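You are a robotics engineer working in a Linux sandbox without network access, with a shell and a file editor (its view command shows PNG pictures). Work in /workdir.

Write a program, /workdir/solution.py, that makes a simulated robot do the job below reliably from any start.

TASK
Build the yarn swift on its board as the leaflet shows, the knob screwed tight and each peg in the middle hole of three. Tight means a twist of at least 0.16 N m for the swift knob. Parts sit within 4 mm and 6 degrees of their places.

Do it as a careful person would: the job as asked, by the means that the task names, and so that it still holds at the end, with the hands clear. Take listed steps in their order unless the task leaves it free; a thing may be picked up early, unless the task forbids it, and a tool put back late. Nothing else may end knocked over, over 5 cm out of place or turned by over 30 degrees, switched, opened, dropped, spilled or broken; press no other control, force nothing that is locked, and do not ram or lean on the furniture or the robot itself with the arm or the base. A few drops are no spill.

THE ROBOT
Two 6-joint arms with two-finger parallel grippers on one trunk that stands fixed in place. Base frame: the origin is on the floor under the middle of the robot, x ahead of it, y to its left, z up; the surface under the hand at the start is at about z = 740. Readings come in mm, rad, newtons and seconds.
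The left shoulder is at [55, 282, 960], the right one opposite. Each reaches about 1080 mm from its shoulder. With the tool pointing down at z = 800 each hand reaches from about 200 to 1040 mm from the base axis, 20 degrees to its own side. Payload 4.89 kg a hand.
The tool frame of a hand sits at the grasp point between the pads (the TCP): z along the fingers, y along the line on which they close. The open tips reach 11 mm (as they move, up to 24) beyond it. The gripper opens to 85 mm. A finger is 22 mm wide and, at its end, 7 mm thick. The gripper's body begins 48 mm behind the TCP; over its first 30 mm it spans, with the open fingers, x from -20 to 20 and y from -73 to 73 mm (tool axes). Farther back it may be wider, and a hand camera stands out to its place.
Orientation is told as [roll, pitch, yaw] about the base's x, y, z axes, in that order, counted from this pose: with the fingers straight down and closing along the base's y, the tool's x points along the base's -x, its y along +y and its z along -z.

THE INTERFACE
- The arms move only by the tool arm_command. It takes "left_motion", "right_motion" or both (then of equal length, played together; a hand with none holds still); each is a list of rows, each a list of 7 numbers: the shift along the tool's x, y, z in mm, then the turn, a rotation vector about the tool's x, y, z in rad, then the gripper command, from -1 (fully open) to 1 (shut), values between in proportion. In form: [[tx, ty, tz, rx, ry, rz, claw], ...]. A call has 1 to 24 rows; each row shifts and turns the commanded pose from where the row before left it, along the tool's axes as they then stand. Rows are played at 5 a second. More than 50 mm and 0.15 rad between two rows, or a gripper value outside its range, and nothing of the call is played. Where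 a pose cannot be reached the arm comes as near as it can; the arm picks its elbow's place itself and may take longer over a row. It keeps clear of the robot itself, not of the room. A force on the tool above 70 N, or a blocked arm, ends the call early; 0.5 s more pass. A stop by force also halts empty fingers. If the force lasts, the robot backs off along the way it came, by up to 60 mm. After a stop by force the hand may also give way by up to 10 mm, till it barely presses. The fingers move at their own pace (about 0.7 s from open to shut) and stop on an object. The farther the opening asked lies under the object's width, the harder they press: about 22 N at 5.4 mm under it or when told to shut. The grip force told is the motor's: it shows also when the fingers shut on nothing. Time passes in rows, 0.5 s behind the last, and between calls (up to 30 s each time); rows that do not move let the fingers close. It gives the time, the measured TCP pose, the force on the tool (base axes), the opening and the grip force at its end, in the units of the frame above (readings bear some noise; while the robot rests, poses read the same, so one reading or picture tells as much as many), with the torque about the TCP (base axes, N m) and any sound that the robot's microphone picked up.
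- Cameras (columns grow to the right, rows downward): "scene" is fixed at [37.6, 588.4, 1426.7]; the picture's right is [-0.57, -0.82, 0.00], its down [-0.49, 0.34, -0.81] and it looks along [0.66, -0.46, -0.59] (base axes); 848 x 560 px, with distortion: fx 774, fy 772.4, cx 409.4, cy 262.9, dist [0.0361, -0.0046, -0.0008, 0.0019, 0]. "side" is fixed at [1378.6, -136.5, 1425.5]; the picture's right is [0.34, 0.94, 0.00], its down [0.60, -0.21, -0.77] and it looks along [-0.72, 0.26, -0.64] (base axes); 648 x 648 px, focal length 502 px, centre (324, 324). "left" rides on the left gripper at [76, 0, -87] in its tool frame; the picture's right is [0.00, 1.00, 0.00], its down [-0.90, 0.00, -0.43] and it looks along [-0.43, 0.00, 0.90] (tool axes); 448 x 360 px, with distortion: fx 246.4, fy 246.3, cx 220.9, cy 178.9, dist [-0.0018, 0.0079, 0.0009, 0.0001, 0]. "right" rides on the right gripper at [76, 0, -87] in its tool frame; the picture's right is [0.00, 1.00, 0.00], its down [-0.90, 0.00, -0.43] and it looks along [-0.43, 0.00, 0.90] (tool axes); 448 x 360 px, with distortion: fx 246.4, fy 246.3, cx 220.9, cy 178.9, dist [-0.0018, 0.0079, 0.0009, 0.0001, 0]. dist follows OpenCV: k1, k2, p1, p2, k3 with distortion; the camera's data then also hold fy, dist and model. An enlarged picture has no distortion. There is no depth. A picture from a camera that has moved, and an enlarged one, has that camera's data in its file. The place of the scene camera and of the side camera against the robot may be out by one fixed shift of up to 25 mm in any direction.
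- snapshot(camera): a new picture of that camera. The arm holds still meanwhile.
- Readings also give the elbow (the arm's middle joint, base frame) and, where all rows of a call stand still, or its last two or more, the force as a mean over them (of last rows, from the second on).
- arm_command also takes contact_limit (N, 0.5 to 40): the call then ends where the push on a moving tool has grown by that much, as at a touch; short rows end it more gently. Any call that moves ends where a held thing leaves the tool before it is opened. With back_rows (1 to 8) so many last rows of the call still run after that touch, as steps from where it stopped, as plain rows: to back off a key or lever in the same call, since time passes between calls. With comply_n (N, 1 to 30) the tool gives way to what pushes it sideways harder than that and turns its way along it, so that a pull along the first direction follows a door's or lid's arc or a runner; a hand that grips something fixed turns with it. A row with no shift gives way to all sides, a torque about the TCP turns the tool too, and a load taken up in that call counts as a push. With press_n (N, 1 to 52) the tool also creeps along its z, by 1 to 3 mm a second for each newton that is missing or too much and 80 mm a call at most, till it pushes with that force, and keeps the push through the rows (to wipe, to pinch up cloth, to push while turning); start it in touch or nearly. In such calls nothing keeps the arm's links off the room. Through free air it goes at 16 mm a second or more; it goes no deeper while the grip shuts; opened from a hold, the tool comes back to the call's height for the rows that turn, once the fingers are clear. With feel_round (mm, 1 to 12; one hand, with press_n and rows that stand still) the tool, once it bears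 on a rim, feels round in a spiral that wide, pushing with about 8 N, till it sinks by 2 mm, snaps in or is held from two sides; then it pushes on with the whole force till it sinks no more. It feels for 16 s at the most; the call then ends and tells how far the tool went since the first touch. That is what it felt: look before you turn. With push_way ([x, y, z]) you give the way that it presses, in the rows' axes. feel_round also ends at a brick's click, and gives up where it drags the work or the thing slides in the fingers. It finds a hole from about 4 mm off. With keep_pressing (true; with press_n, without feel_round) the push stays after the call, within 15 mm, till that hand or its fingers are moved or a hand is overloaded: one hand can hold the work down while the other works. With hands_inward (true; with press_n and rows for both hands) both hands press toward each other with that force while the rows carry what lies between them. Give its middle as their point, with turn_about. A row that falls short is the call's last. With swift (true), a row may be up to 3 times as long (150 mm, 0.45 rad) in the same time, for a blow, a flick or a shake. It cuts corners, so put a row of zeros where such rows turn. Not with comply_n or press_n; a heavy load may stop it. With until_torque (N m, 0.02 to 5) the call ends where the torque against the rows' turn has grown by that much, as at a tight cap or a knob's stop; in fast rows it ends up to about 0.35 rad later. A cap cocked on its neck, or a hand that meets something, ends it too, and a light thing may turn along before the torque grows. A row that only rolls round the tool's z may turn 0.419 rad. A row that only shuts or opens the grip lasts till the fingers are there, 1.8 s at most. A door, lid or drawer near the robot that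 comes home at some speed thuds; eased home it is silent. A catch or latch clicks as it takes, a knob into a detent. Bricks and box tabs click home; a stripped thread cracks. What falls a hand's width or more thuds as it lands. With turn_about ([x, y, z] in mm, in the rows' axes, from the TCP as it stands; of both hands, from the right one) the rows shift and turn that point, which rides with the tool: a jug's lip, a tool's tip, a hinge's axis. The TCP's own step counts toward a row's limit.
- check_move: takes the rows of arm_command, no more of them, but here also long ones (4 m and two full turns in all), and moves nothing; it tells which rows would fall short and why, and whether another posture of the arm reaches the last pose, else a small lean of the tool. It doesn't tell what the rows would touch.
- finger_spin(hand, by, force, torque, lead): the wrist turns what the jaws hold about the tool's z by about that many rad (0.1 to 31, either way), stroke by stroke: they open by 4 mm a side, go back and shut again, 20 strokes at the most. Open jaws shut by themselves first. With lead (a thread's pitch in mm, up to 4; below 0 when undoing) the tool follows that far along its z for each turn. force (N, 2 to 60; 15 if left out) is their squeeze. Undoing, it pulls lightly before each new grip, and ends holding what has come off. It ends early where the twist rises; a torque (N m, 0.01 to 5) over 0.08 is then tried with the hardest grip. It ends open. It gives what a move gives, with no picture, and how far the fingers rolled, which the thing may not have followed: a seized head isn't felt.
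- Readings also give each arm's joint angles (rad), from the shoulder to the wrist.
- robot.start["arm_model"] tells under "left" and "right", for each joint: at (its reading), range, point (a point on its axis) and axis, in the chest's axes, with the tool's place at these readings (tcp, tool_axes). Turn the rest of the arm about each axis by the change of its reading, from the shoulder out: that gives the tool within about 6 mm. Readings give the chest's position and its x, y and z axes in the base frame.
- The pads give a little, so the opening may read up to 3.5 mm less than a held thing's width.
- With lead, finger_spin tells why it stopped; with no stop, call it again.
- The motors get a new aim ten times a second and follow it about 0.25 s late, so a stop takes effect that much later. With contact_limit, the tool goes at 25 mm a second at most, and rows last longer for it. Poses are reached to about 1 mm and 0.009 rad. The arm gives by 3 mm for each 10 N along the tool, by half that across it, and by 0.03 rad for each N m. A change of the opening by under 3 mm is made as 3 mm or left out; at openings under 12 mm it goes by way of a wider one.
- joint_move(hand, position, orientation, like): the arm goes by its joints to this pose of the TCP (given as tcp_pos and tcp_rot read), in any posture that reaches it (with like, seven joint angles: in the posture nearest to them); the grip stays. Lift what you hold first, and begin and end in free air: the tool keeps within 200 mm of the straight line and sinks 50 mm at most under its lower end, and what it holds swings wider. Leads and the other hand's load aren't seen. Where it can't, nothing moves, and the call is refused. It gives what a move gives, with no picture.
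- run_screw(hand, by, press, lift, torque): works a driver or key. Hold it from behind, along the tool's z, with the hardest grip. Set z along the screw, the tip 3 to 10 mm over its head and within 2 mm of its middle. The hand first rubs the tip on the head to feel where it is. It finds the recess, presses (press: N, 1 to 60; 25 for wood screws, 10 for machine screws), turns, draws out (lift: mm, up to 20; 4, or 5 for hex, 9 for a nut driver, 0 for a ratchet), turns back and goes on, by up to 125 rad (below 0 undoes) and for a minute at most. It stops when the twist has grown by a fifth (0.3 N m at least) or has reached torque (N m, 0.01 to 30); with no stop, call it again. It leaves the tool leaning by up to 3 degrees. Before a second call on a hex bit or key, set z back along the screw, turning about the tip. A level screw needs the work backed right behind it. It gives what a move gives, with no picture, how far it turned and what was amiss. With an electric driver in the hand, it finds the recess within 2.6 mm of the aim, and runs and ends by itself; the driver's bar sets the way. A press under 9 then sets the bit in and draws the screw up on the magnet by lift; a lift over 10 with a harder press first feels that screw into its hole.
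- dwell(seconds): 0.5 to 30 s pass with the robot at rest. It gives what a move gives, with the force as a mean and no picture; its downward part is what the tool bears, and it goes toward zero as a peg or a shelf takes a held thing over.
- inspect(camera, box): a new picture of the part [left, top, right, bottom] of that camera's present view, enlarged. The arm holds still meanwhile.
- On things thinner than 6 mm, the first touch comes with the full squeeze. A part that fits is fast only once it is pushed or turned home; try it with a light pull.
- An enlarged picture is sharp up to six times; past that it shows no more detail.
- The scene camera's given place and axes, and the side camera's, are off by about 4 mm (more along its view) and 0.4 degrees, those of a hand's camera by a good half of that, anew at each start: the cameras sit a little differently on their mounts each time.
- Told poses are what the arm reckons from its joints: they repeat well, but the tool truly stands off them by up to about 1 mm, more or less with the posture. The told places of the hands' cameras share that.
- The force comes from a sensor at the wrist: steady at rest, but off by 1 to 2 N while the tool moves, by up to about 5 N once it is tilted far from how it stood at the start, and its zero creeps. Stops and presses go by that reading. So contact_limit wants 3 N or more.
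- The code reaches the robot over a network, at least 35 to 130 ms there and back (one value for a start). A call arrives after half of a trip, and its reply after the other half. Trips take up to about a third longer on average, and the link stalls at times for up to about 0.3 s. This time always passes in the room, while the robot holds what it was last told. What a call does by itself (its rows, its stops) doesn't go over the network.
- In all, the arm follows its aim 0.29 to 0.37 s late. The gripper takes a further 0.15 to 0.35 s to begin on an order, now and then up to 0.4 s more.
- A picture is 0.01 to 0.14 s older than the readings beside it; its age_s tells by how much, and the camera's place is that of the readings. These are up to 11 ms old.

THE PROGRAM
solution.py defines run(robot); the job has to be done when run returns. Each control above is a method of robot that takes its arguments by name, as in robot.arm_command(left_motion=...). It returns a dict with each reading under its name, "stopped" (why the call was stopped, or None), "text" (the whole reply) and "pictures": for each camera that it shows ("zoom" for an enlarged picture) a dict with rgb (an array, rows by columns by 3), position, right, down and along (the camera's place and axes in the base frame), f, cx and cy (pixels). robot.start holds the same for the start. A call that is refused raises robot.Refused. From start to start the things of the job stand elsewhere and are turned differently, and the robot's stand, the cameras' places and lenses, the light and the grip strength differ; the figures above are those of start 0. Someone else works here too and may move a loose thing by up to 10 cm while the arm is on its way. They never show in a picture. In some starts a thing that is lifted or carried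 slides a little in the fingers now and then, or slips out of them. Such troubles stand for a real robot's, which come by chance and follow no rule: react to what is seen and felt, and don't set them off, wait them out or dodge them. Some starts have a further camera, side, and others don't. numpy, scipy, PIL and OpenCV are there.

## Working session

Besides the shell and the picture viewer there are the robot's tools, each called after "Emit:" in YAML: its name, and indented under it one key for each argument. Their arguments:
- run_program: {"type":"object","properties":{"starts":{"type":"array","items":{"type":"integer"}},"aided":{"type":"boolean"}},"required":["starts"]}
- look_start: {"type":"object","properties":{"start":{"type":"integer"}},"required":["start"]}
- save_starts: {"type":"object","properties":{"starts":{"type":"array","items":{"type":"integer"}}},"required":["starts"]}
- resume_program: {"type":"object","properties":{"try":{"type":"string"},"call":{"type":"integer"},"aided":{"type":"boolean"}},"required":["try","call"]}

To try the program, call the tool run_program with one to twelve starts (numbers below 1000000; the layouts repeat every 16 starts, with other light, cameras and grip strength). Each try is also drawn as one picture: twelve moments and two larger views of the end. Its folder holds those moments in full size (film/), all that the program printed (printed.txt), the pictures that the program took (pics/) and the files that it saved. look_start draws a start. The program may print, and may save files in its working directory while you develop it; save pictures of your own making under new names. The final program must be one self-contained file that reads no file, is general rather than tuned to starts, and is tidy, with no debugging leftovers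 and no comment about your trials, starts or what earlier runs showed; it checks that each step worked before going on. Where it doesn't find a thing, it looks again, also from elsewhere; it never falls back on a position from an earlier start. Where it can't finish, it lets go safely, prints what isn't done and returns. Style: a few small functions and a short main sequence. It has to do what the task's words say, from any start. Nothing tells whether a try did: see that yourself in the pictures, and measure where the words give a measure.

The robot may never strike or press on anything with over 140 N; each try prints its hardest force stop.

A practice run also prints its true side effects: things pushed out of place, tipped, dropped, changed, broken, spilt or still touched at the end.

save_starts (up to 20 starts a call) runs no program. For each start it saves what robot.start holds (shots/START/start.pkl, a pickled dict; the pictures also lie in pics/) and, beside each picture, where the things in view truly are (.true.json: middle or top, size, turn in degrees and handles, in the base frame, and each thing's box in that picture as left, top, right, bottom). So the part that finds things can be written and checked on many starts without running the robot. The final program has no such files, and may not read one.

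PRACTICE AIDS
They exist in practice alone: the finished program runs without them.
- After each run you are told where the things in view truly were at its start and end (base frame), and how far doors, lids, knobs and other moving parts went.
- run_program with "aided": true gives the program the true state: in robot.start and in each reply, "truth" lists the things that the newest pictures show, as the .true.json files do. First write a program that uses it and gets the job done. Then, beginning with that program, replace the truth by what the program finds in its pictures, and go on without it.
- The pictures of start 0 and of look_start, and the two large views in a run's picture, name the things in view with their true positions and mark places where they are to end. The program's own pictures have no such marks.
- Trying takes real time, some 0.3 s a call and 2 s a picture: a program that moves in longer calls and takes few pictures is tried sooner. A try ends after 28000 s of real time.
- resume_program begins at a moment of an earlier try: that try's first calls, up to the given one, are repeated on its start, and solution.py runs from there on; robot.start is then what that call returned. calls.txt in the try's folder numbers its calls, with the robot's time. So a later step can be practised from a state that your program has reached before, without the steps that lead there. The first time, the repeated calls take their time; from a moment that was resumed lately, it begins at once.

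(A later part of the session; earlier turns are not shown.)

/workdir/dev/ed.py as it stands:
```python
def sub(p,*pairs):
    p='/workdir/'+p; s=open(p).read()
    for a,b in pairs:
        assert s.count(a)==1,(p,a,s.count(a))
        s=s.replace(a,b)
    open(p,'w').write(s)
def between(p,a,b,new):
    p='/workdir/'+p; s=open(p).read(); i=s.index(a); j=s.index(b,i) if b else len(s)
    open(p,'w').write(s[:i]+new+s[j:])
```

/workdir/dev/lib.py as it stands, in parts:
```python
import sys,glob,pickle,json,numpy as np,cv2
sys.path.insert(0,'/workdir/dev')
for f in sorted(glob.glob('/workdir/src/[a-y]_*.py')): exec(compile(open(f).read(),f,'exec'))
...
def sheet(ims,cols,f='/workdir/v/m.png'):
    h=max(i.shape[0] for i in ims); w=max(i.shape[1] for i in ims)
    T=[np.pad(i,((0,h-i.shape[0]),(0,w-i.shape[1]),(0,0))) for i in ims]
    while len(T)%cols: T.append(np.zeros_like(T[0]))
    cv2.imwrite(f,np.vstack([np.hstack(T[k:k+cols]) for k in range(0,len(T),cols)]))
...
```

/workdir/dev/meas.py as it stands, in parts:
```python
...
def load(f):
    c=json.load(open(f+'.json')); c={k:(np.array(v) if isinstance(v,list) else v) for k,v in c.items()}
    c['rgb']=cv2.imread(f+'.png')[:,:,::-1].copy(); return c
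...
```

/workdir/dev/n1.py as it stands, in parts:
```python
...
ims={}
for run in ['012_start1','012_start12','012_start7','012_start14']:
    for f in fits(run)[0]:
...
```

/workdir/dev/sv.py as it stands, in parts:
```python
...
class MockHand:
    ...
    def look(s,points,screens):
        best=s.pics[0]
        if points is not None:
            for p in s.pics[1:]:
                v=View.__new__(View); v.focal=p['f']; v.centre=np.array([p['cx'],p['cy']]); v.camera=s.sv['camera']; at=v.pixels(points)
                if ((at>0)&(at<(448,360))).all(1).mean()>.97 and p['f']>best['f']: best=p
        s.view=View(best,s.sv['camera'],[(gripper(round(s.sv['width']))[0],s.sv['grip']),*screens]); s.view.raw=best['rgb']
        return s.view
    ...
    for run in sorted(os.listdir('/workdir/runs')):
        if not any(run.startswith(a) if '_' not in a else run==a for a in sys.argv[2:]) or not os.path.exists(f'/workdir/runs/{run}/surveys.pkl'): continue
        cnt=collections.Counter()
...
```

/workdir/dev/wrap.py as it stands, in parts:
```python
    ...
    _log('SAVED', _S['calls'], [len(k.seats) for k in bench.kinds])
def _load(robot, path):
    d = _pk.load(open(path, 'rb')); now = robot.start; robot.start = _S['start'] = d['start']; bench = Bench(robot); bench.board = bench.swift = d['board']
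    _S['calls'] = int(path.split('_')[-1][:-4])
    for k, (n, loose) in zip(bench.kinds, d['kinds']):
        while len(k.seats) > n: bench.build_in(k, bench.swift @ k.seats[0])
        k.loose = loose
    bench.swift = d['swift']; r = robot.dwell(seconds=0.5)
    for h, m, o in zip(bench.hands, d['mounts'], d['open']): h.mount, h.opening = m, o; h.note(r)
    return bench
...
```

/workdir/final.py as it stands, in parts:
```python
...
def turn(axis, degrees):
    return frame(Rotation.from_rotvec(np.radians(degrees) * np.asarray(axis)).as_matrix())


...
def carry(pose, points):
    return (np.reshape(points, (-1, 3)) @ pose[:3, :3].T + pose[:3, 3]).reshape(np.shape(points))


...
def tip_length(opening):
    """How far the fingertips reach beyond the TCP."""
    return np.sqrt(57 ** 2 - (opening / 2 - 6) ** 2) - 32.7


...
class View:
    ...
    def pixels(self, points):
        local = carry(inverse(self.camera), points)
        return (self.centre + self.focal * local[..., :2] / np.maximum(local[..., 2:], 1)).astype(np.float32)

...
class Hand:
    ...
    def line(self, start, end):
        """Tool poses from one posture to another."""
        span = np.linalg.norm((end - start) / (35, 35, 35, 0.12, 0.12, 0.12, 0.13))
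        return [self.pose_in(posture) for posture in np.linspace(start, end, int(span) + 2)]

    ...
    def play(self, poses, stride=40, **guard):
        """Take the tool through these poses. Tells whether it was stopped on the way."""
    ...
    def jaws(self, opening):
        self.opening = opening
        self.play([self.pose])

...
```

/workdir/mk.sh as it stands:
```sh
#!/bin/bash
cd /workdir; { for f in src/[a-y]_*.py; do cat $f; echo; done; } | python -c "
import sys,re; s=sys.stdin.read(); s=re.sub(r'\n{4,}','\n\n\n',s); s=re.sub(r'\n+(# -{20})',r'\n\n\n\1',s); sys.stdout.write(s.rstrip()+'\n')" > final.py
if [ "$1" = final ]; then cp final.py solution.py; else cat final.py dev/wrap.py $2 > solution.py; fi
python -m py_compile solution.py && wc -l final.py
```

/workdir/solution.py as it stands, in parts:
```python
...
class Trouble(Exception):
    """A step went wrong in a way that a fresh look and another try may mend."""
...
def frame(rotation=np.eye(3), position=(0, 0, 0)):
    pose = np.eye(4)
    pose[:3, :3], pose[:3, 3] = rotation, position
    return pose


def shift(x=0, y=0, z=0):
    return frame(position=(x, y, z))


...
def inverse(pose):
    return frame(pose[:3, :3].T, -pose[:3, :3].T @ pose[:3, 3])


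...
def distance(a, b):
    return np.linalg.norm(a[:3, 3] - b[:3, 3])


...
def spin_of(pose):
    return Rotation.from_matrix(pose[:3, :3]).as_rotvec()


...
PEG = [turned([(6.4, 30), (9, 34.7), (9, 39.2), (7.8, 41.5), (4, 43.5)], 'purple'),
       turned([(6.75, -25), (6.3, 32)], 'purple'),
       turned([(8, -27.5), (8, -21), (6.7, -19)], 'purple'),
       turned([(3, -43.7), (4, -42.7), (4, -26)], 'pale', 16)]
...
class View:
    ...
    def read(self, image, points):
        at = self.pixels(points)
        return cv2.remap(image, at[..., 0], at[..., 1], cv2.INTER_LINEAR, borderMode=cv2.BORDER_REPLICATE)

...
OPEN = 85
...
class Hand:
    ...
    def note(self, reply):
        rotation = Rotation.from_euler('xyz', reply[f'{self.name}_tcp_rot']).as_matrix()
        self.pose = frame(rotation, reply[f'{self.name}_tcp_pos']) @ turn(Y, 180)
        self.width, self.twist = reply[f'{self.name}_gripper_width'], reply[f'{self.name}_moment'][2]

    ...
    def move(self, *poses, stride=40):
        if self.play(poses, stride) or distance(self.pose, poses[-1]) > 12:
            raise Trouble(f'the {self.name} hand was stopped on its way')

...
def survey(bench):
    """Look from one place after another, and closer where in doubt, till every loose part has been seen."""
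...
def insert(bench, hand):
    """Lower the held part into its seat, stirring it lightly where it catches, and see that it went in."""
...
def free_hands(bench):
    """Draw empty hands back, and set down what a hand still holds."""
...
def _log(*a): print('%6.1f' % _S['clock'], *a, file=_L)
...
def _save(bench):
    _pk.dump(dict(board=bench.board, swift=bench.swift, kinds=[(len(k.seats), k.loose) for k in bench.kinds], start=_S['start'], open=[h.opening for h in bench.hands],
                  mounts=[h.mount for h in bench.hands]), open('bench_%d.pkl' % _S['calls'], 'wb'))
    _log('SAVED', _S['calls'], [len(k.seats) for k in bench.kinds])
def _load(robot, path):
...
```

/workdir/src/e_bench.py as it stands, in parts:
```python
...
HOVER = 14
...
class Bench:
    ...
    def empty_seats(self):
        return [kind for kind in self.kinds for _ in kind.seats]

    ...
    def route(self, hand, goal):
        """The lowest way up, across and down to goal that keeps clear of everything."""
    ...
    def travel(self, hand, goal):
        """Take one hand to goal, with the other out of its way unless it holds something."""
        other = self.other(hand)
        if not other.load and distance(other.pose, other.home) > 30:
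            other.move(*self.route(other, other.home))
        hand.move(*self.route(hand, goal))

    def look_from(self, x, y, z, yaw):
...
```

Emit:
run_program:
  starts: [3,12]
  aided: true

```text
start 3: the program ran to its end; ended at 576 s after 298 calls; force stops 0; side effects: none; picture: runs/014_start3/film.png
truly, at the start (base frame, mm): bearing washer middle [735.0, 324.0, 757.0], turned -76.0 degrees; pale swift arm middle [635.0, 110.0, 761.0], turned -90.0 degrees; dark swift arm middle [575.0, 110.0, 761.0], turned -90.0 degrees; swift peg middle [685.0, 380.0, 797.0], turned -90.0 degrees; swift peg middle [755.0, 380.0, 797.0], turned -90.0 degrees; swift peg middle [685.0, -160.0, 797.0], turned -90.0 degrees; swift peg middle [755.0, -160.0, 797.0], turned -90.0 degrees; swift knob middle [830.0, -69.0, 768.0], turned 38.0 degrees; orange t-shirt middle [681.0, 728.0, 772.0], its own corners (two of the hem, then the upper outer ends) [[686.0, 649.0, 741.0], [677.0, 721.0, 741.0], [779.0, 777.0, 741.0], [604.0, 673.0, 741.0]], the middle of its top edge [703.0, 812.0, 745.0], 20% lying open
truly, at the end (base frame, mm): bearing washer middle [756.0, 109.0, 779.0], turned -164.0 degrees; pale swift arm middle [757.0, 109.0, 793.0], turned -89.0 degrees; dark swift arm middle [756.0, 109.0, 793.0], turned 1.0 degrees; swift peg middle [720.0, 288.0, 760.0], turned 0.0 degrees; swift peg middle [756.0, 379.0, 797.0], turned -112.0 degrees; swift peg middle [730.0, -243.0, 756.0], turned -7.0 degrees; swift peg middle [703.0, -69.0, 760.0], turned -150.0 degrees; swift knob middle [757.0, 109.0, 819.0], turned 46.0 degrees; swift board middle [705.0, 110.0, 755.0], turned -90.0 degrees; swift base middle [757.0, 109.0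, 783.0], turned -90.0 degrees
Mishap: the left hand was stopped on its way.
at [ -8 197 115] > [-34 179   8]/89 | [-34 179   8]/89 | [-34 179   8]/89 | [-34 179   8]/89 | [-34 179   8]/89
at [  0 240 114] > [  2 270  45]/0 | [  2 270  45]/0 | [  2 270  45]/0 | [  2 270  45]/0 | [  2 270  45]/0
at [ -41 -222  115] > [ -24 -352    4]/101 | [ -24 -352    4]/101 | [ -24 -352    4]/101 | [ -24 -352    4]/101 | [ -24 -352    4]/101
at [ -49 -181  115] > [ -51 -178    8]/89 | [ -51 -178    8]/89 | [ -51 -178    8]/89 | [ -51 -178    8]/89 | [ -51 -178    8]/89
clock 576 real 772 pics 69

start 12: the program ran to its end; ended at 502 s after 265 calls; force stops 0; side effects: none; picture: runs/014_start12/film.png
truly, at the start (base frame, mm): bearing washer middle [764.0, 91.0, 757.0], turned 161.0 degrees; pale swift arm middle [635.0, -40.0, 761.0], turned -90.0 degrees; dark swift arm middle [575.0, -40.0, 761.0], turned -90.0 degrees; swift peg middle [685.0, 230.0, 797.0], turned -90.0 degrees; swift peg middle [755.0, 230.0, 797.0], turned -90.0 degrees; swift peg middle [685.0, -310.0, 797.0], turned -90.0 degrees; swift peg middle [755.0, -310.0, 797.0], turned -90.0 degrees; swift knob middle [833.0, -304.0, 768.0], turned 77.0 degrees; swift base middle [755.0, -40.0, 783.0], turned -90.0 degrees; swift board middle [705.0, -40.0, 755.0], turned -90.0 degrees
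truly, at the end (base frame, mm): bearing washer middle [756.0, -41.0, 779.0], turned 96.0 degrees; pale swift arm middle [756.0, -40.0, 793.0], turned -90.0 degrees; dark swift arm middle [756.0, -40.0, 793.0], turned 1.0 degrees; swift peg middle [685.0, 230.0, 797.0], turned -73.0 degrees; swift peg middle [755.0, 230.0, 797.0], turned -108.0 degrees; swift peg middle [827.0, -169.0, 760.0], turned -56.0 degrees; swift peg middle [641.0, -386.0, 757.0], turned -31.0 degrees; swift knob middle [756.0, -40.0, 819.0], turned 109.0 degrees; swift base middle [756.0, -40.0, 783.0], turned -90.0 degrees; swift board middle [705.0, -40.0, 755.0], turned -90.0 degrees; leaflet middle [1058.0, 251.0, 873.0], turned -109.0 degrees
at [  40 -135  115] > [  72 -129    8]/89 | [  72 -129    8]/89 | [  72 -129    8]/89 | [  72 -129    8]/89 | [  72 -129    8]/89
at [-70 270  95] > [-70 270  45]/0 | [-70 270  45]/0 | [-70 270  45]/0 | [-70 270  45]/0 | [-70 270  45]/0
at [   1 -180  114] > [ -73 -333    8]/96 | [-115 -346    5]/102 | [-115 -346    5]/102 | [-115 -346    5]/102 | [-115 -346    5]/102
at [  1 269 114] > [  0 270  45]/0 | [  0 270  45]/0 | [  0 270  45]/0 | [  0 270  45]/0 | [  0 270  45]/0
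clock 502 real 679 pics 50
```

```bash
cd /workdir && cat > /tmp/e.py <<'EOF'
import sys; sys.path.insert(0,'/workdir/dev')
from ed import *
sub('src/e_bench.py',("        hand.move(*self.route(hand, goal))\n","        hand.move(*self.route(hand, goal), stride=18 if hand.load else 40)\n"))
EOF
python /tmp/e.py; cat > dev/chaos.py <<'EOF'

# ======== forced drops, for practising recovery ========
_CH = dict(rng=None, count=collections.Counter())
_DROPS = DROPS
_put = put
def put(bench, hand, goal):
    kind = hand.load; robot = hand.robot
    if _CH['rng'] is None: _CH['rng'] = np.random.default_rng(int(abs(robot.start['left_tcp_pos'][0]) * 10 + hand.lens['rgb'].sum()) % 100003 + _DROPS.get('seed', 0))
    rng = _CH['rng']; key = kind.name, len(kind.seats)
    if _CH['count'][key] < _DROPS.get(kind.name, 0):
        _CH['count'][key] += 1
        poses = [hand.pose] + bench.route(hand, shift(z=kind.entry + HOVER) @ goal @ inverse(hand.held)); fine = []
        for a, b in itertools.pairwise(poses):
            n = int(distance(a, b) / 18) + 1; w = spin_of(inverse(a) @ b)
            if distance(a, b) > 1 or np.linalg.norm(w) > .02: fine += [frame(a[:3, :3] @ Rotation.from_rotvec(w * (i + 1) / n).as_matrix(), a[:3, 3] + (b - a)[:3, 3] * (i + 1) / n) for i in range(n)]
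        k = int(rng.uniform(*_DROPS.get('range', (0.1, 1))) * len(fine)); first = max(k - 8, 0)
        if first: hand.move(*fine[:first])
        rows = [[*map(float, (inverse(a) @ b)[:3, 3]), *map(float, spin_of(inverse(a) @ b).clip(-.085, .085)), 1.0 if n < k - first - 1 else 1 - 2 * (kind.width + 12) / OPEN]
                for n, (a, b) in enumerate(itertools.pairwise([hand.pose] + fine[first:k + 4] + [fine[:k + 4][-1]] * 2))]
        hand.note(robot.arm_command(**{hand.name + '_motion': rows})); hand.opening = kind.width + 12; hand.load = None
        _log('! DROP', kind.name, 'at', np.round((fine[k] @ hand.held)[:3, 3] - bench.board[:3, 3]))
        robot.dwell(seconds=4); T = [t for c in ('scene', hand.name) for t in robot.snapshot(camera=c)['truth'] if kind.name.split()[0] in t['name']]
        old = [p[:3, 3] for p in kind.loose] + [(bench.swift @ s)[:3, 3] for s in kind.filled]
        _log('! LANDED', *{'%s/%d/%d' % (np.rint(t['centre'] - bench.board[:3, 3]).astype(int), t['tilt'], t['yaw']) for t in T if all(np.linalg.norm(t['centre'] - p) > 6 for p in old)})
        raise Trouble('drop')
    return _put(bench, hand, goal)
import builtins as _bi
def print(*a, **k):
    if 'file' in k or not str(a[0]).startswith('Mishap'): _bi.print(*a, **k)
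def persist(bench, step, *args):
    last, same, drops = None, 0, 0
    for attempt in range(12):
        try:
            if attempt:
                free_hands(bench)
                if args: survey(bench)
            return step(bench, *args)
        except (Trouble, bench.hands[0].robot.Refused) as trouble:
            _log('! MISHAP', trouble); same = same + 1 if str(trouble) == last != 'drop' else 0; last = str(trouble)
            if same >= _DROPS.get('patience', 1): break
    _log('! GAVE UP')
    if args and args[0].solids is PEG:
        free_hands(bench); args[0].seats.pop(0); args[0].loose = [p for p in args[0].loose if p[2, 2] > .9]; return
    raise Trouble('too many mishaps')
if 'from' in _DROPS:
    def _run(robot):
        bench = _load(robot, _DROPS['from'])
        for kind in bench.empty_seats():
            if kind.name == _DROPS.get('until'): break
            persist(bench, install, kind)
elif 'until' in _DROPS:
    def square_up(bench): pass
    _inst3 = install
    def install(bench, kind):
        if kind.name == _DROPS['until']: _save(bench); raise KeyboardInterrupt
        return _inst3(bench, kind)
    _run1 = _run
    def _run(robot):
        try: _run1(robot)
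        except KeyboardInterrupt: pass
EOF
cat > chaos.sh <<'EOF'
#!/bin/bash
cd /workdir; sed "s#= DROPS#= $1#" dev/chaos.py > /tmp/chaos.py; ./mk.sh x "/tmp/chaos.py $2"
EOF
cat > dev/drops.py <<'EOF'
import sys,glob,re
for d in sorted([d for a in sys.argv[1:] for d in glob.glob('/workdir/runs/%s*'%a)],key=lambda d:(d[:17],int(d.split('start')[1]))):
    print(d.split('/')[-1],end=' '); on=False
    for l in open(d+'/log.txt').read().split('\n'):
        m=re.match(r'\s*([\d.]+) (.*)',l)
        if not m:
            if l.strip(): print('\n   ',l[:150],end='')
            continue
        t,r=m.groups(); t=t.split('.')[0]
        if r.startswith('! DROP'): print('\n ',t,re.sub(r'\.?\s+',' ',r[7:]).replace('.]',']'),end=' '); on=True
        elif r.startswith('! LANDED'): print('>',re.sub(r'\s+',' ',r[9:]),end=' ')
        elif r.startswith('! MISHAP') and 'drop' not in r: print('| %s !%s'%(t,r[9:]),end=' '); on=True
        elif r.startswith('! GAVE'): print('| GAVE UP',end=' ')
        elif not on: continue
        elif r.strip().startswith('plan'): w=r.split(); print('| %s%s%s'%(w[1][0],w[5].replace('-0','0'),' swap' if r.endswith('None') else ''),end=' ')
        elif r.startswith(('> set_down','> drag')): print(r.split()[1],end=' ')
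        elif r.startswith('> put'): print('put',end=' ')
        elif r.startswith('> tighten'): print('tighten',end=' ')
        elif 'STOP' in r and 'force on the tool changed' not in r and 'torque grew' not in r: print('[%s %s]'%(t,r[r.index('STOP')+5:][:70]),end=' ')
    print()
EOF
grep SAVED runs/014_start{3,12}/log.txt; ./chaos.sh "{'peg':2,'from':'/workdir/runs/014_start3/$(grep 'SAVED.*\[0, 0, 0, 0, 4' runs/014_start3/log.txt | head -1 | awk '{print "bench_"$3".pkl"}')'}"; grep -n "_DROPS = " solution.py
```

```text
runs/014_start3/log.txt:  90.1 SAVED 48 [1, 1, 1, 1, 4]
runs/014_start3/log.txt: 123.8 SAVED 65 [0, 1, 1, 1, 4]
runs/014_start3/log.txt: 150.0 SAVED 81 [0, 0, 1, 1, 4]
runs/014_start3/log.txt: 180.1 SAVED 104 [0, 0, 1, 1, 4]
runs/014_start3/log.txt: 223.0 SAVED 123 [0, 0, 0, 1, 4]
runs/014_start3/log.txt: 463.8 SAVED 224 [0, 0, 0, 0, 4]
runs/014_start12/log.txt:  46.7 SAVED 29 [1, 1, 1, 1, 4]
runs/014_start12/log.txt:  77.6 SAVED 50 [0, 1, 1, 1, 4]
runs/014_start12/log.txt: 112.2 SAVED 72 [0, 0, 1, 1, 4]
runs/014_start12/log.txt: 147.5 SAVED 91 [0, 0, 0, 1, 4]
runs/014_start12/log.txt: 382.4 SAVED 190 [0, 0, 0, 0, 4]
1211 final.py
1316:_DROPS = {'peg':2,'from':'/workdir/runs/014_start3/bench_224.pkl'}
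```

```bash
cd /workdir && cat > /tmp/e.py <<'EOF'
import sys; sys.path.insert(0,'/workdir/dev')
from ed import *
sub('dev/wrap.py',("def _load(robot, path):\n","""def _load(robot, path):
    import glob
    near = [(abs(float(l.split()[0]) - robot.start['clock']), f[:-7] + 'bench_%s.pkl' % l.split()[2]) for f in glob.glob('/workdir/runs/%s*/log.txt' % path) for l in open(f) if ' SAVED ' in l]
    off, path = min(near); print('from', path, 'off %.1f' % off)
"""))
EOF
python /tmp/e.py; ./chaos.sh "{'peg':2,'from':'014'}"
```

```text
1211 final.py
```

Emit:
resume_program:
  try: "014_start3"
  call: 224
  aided: true

```text
start 3: the program crashed; ended at 464 s after 0 calls; force stops 0; side effects: none; picture: runs/015_start3/film.png
truly, at the start (base frame, mm): bearing washer middle [735.0, 324.0, 757.0], turned -76.0 degrees; pale swift arm middle [635.0, 110.0, 761.0], turned -90.0 degrees; dark swift arm middle [575.0, 110.0, 761.0], turned -90.0 degrees; swift peg middle [685.0, 380.0, 797.0], turned -90.0 degrees; swift peg middle [755.0, 380.0, 797.0], turned -90.0 degrees; swift peg middle [685.0, -160.0, 797.0], turned -90.0 degrees; swift peg middle [755.0, -160.0, 797.0], turned -90.0 degrees; swift knob middle [830.0, -69.0, 768.0], turned 38.0 degrees; orange t-shirt middle [681.0, 728.0, 772.0], its own corners (two of the hem, then the upper outer ends) [[686.0, 649.0, 741.0], [677.0, 721.0, 741.0], [779.0, 777.0, 741.0], [604.0, 673.0, 741.0]], the middle of its top edge [703.0, 812.0, 745.0], 20% lying open
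truly, at the end (base frame, mm): bearing washer middle [756.0, 109.0, 779.0], turned -164.0 degrees; pale swift arm middle [757.0, 109.0, 793.0], turned -89.0 degrees; dark swift arm middle [756.0, 109.0, 793.0], turned 1.0 degrees; swift peg middle [685.0, 380.0, 797.0], turned -90.0 degrees; swift peg middle [755.0, 380.0, 797.0], turned -90.0 degrees; swift peg middle [685.0, -160.0, 797.0], turned -90.0 degrees; swift peg middle [755.0, -160.0, 797.0], turned -90.0 degrees; swift knob middle [757.0, 109.0, 819.0], turned 46.0 degrees; swift base middle [757.0, 109.0, 783.0], turned -90.0 degrees; swift board middle [705.0, 110.0, 755.0], turned -90.0 degrees; leaflet middle [1034.0, 409.0, 873.0], turned -81.0 degrees
Traceback (most recent call last):
  File "solution.py", line 1311, in run
    if 'arm_model' in robot.start: _S['start']['pictures'] = {k: robot.start['pictures'][k] for k in ('left', 'right')}
                                                                 ~~~~~~~~~~~~~~~~~~~~~~~^^^
KeyError: 'left'
```

Emit:
resume_program:
  try: "014_start12"
  call: 190
  aided: true

```text
start 12: the program crashed; ended at 383 s after 0 calls; force stops 0; side effects: none; picture: runs/016_start12/film.png
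truly, at the start (base frame, mm): bearing washer middle [764.0, 91.0, 757.0], turned 161.0 degrees; pale swift arm middle [635.0, -40.0, 761.0], turned -90.0 degrees; dark swift arm middle [575.0, -40.0, 761.0], turned -90.0 degrees; swift peg middle [685.0, 230.0, 797.0], turned -90.0 degrees; swift peg middle [755.0, 230.0, 797.0], turned -90.0 degrees; swift peg middle [685.0, -310.0, 797.0], turned -90.0 degrees; swift peg middle [755.0, -310.0, 797.0], turned -90.0 degrees; swift knob middle [833.0, -304.0, 768.0], turned 77.0 degrees; swift base middle [755.0, -40.0, 783.0], turned -90.0 degrees; swift board middle [705.0, -40.0, 755.0], turned -90.0 degrees
truly, at the end (base frame, mm): bearing washer middle [756.0, -41.0, 779.0], turned 96.0 degrees; pale swift arm middle [756.0, -41.0, 793.0], turned -90.0 degrees; dark swift arm middle [756.0, -41.0, 793.0], turned 1.0 degrees; swift peg middle [685.0, 230.0, 797.0], turned -90.0 degrees; swift peg middle [755.0, 230.0, 797.0], turned -90.0 degrees; swift peg middle [685.0, -310.0, 797.0], turned -90.0 degrees; swift peg middle [755.0, -310.0, 797.0], turned -90.0 degrees; swift knob middle [756.0, -40.0, 819.0], turned 109.0 degrees; swift base middle [756.0, -40.0, 783.0], turned -90.0 degrees; swift board middle [705.0, -40.0, 755.0], turned -90.0 degrees; leaflet middle [1058.0, 251.0, 873.0], turned -109.0 degrees; orange t-shirt middle [681.0, 578.0, 772.0], its own corners (two of the hem, then the upper outer ends) [[686.0, 499.0, 741.0], [677.0, 571.0, 741.0], [779.0, 627.0, 741.0], [604.0, 523.0, 741.0]], the middle of its top edge [703.0, 662.0, 745.0], 20% lying open
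Traceback (most recent call last):
  File "solution.py", line 1311, in run
    if 'arm_model' in robot.start: _S['start']['pictures'] = {k: robot.start['pictures'][k] for k in ('left', 'right')}
                                                                 ~~~~~~~~~~~~~~~~~~~~~~~^^^
KeyError: 'left'
```

```bash
cd /workdir && ls runs | tail -3; python dev/drops.py 015 016
```

```text
014_start3
015_start3
016_start12
015_start3 
016_start12 
```

```bash
cd /workdir && sed -i "s/if 'arm_model' in robot.start: _S/if robot.start['clock'] < 1: _S/" dev/wrap.py; ./chaos.sh "{'peg':2,'from':'014'}"
```

```text
1211 final.py
```

Emit:
resume_program:
  try: "014_start3"
  call: 224
  aided: true

```text
start 3: the program ran to its end; ended at 941 s after 291 calls; force stops 0; side effects: none; picture: runs/017_start3/film.png
truly, at the start (base frame, mm): bearing washer middle [735.0, 324.0, 757.0], turned -76.0 degrees; pale swift arm middle [635.0, 110.0, 761.0], turned -90.0 degrees; dark swift arm middle [575.0, 110.0, 761.0], turned -90.0 degrees; swift peg middle [685.0, 380.0, 797.0], turned -90.0 degrees; swift peg middle [755.0, 380.0, 797.0], turned -90.0 degrees; swift peg middle [685.0, -160.0, 797.0], turned -90.0 degrees; swift peg middle [755.0, -160.0, 797.0], turned -90.0 degrees; swift knob middle [830.0, -69.0, 768.0], turned 38.0 degrees; orange t-shirt middle [681.0, 728.0, 772.0], its own corners (two of the hem, then the upper outer ends) [[686.0, 649.0, 741.0], [677.0, 721.0, 741.0], [779.0, 777.0, 741.0], [604.0, 673.0, 741.0]], the middle of its top edge [703.0, 812.0, 745.0], 20% lying open
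truly, at the end (base frame, mm): bearing washer middle [756.0, 109.0, 779.0], turned -164.0 degrees; pale swift arm middle [756.0, 109.0, 793.0], turned -90.0 degrees; dark swift arm middle [757.0, 109.0, 793.0], turned 0.0 degrees; swift peg middle [903.0, 257.0, 753.0], turned -98.0 degrees; swift peg middle [907.0, 109.0, 829.0], turned -99.0 degrees; swift peg middle [757.0, 259.0, 829.0], turned -135.0 degrees; swift peg middle [1076.0, 97.0, 748.0], turned -33.0 degrees; swift knob middle [757.0, 109.0, 819.0], turned 46.0 degrees; leaflet middle [1034.0, 409.0, 873.0], turned -81.0 degrees; swift base middle [757.0, 109.0, 783.0], turned -90.0 degrees; swift board middle [705.0, 110.0, 755.0], turned -90.0 degrees
from /workdir/runs/014_start3/bench_224.pkl off 0.1
clock 941 real 433 pics 119
```

```bash
cd /workdir && ls runs | tail -1; python dev/drops.py 017
```

```text
017_start3
017_start3 
  482 peg at [-69 270 105] > [-69 271 46]/0/-85 | l-5 
  538 peg at [100 60 115] > [149 148 1]/95/-98 | l-5 put | l0 
  625 peg at [ 4 150 155] > [ 5 173 58]/88/-9 | l-5 
  753 peg at [ 2 44 154] > [322 -12 -4]/89/-33 | l-45 put | 838 !the peg lies where no hand can grip it | 866 !the peg lies where no hand can grip it | GAVE UP | 872 !no peg is seen | 903 !the peg lies where no hand can grip it | 934 !the peg lies where no hand can grip it | GAVE UP 
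```

```bash
cd /workdir && cat > dev/x2.py <<'EOF'
def _run(robot):
    bench = _load(robot, '014'); kind = bench.kinds[1]; hand = bench.hands[0]; pose = kind.loose[0]
    def where(): return [(t['centre'], t['yaw'], t['tilt']) for t in robot.snapshot(camera='scene')['truth'] if 'pale' in t['name']]
    hand.jaws(0); off = 0
    for x, press, way, lean in ((40, 1.5, 15, 0), (40, 3, -15, 0), (40, 5, 15, 0), (170, 2, -15, 0)):
        top = shift(*carry(pose, (x, 0, 9))) @ shift(x=off) @ turn(Y, 180) @ shift(z=-tip_length(0))
        bench.travel(hand, shift(z=12) @ top); print(where())
        hand.play([shift(z=-4) @ top], stride=2, contact_limit=4); z = hand.pose[2, 3] - top[2, 3]
        hand.move(shift(z=-press) @ hand.pose, shift(x=way, z=-press) @ hand.pose, stride=4); r = robot.dwell(seconds=.5)
        print('touch %.1f' % z, 'press', press, 'way', way, 'f', r['left_wrist_force'], where()); hand.move(shift(z=20) @ hand.pose)
        off = where()[0][0][0] - pose[0, 3]
EOF
./mk.sh x dev/x2.py
```

```text
1211 final.py
```

Emit:
resume_program:
  try: "014_start12"
  call: 50
  aided: true

```text
start 12: the program ran to its end; ended at 116 s after 34 calls; force stops 0; side effects: none; picture: runs/018_start12/film.png
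truly, at the start (base frame, mm): bearing washer middle [764.0, 91.0, 757.0], turned 161.0 degrees; pale swift arm middle [635.0, -40.0, 761.0], turned -90.0 degrees; dark swift arm middle [575.0, -40.0, 761.0], turned -90.0 degrees; swift peg middle [685.0, 230.0, 797.0], turned -90.0 degrees; swift peg middle [755.0, 230.0, 797.0], turned -90.0 degrees; swift peg middle [685.0, -310.0, 797.0], turned -90.0 degrees; swift peg middle [755.0, -310.0, 797.0], turned -90.0 degrees; swift knob middle [833.0, -304.0, 768.0], turned 77.0 degrees; swift base middle [755.0, -40.0, 783.0], turned -90.0 degrees; swift board middle [705.0, -40.0, 755.0], turned -90.0 degrees
truly, at the end (base frame, mm): bearing washer middle [754.0, -39.0, 779.0], turned 96.0 degrees; pale swift arm middle [642.0, -41.0, 761.0], turned -89.0 degrees; dark swift arm middle [575.0, -40.0, 761.0], turned -90.0 degrees; swift peg middle [685.0, 230.0, 797.0], turned -90.0 degrees; swift peg middle [755.0, 230.0, 797.0], turned -90.0 degrees; swift peg middle [685.0, -310.0, 797.0], turned -90.0 degrees; swift peg middle [755.0, -310.0, 797.0], turned -90.0 degrees; swift knob middle [833.0, -304.0, 768.0], turned 77.0 degrees; swift board middle [705.0, -40.0, 755.0], turned -90.0 degrees; swift base middle [754.0, -39.0, 783.0], turned -90.0 degrees; leaflet middle [1058.0, 251.0, 873.0], turned -109.0 degrees
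from /workdir/runs/014_start12/bench_50.pkl off 0.0
[([635.0, -40.0, 761.0], -90.0, 0)]
touch -0.5 press 1.5 way 15 f [-4.2, -0.5, 5.9] [([648.0, -40.0, 761.0], -91.0, 0)]
[([648.0, -40.0, 761.0], -91.0, 0)]
touch -0.6 press 3 way -15 f [1.9, 0.7, 4.1] [([634.0, -41.0, 761.0], -92.0, 0)]
[([634.0, -41.0, 761.0], -92.0, 0)]
touch -0.5 press 5 way 15 f [-6.7, 0.0, 12.0] [([647.0, -42.0, 761.0], -91.0, 0)]
[([647.0, -42.0, 761.0], -91.0, 0)]
touch -0.7 press 2 way -15 f [1.2, 1.1, 3.6] [([642.0, -41.0, 761.0], -89.0, 0)]
clock 116 real 79 pics 0
```

```bash
cd /workdir/dev && export OMP_NUM_THREADS=1 OPENBLAS_NUM_THREADS=1 && cat > q5.py <<'EOF'
from sv import *
ims=[]
for run in ['012_start13','012_start12','012_start0','012_start2','012_start9','013_start65']:
    sv=pickle.load(open(f'/workdir/runs/{run}/surveys.pkl','rb'))[0]; v=MockHand.look(type('M',(),dict(pics=[dict(rgb=sv['rgb'],f=sv['f'],cx=sv['c'][0],cy=sv['c'][1])],sv=sv))(),None,[])
    g=np.mgrid[-330:420:2.,-700:700:2.]; P=carry(sv['board'],np.stack([g[0],g[1],0*g[0]-12],-1))
    im=cv2.remap(sv['rgb'][:,:,::-1].copy(),*np.moveaxis(v.pixels(P),-1,0),cv2.INTER_LINEAR)
    for x in (-280,-240,160,235): cv2.line(im,(0,(x+330)//2),(700,(x+330)//2),(0,0,255),1)
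    cv2.putText(im,run+' %d'%sv['board'][0,3],(5,365),0,.6,(0,255,255),1); ims.append(im)
sheet(ims,2)
EOF
python q5.py
```

```text
(no output)
```

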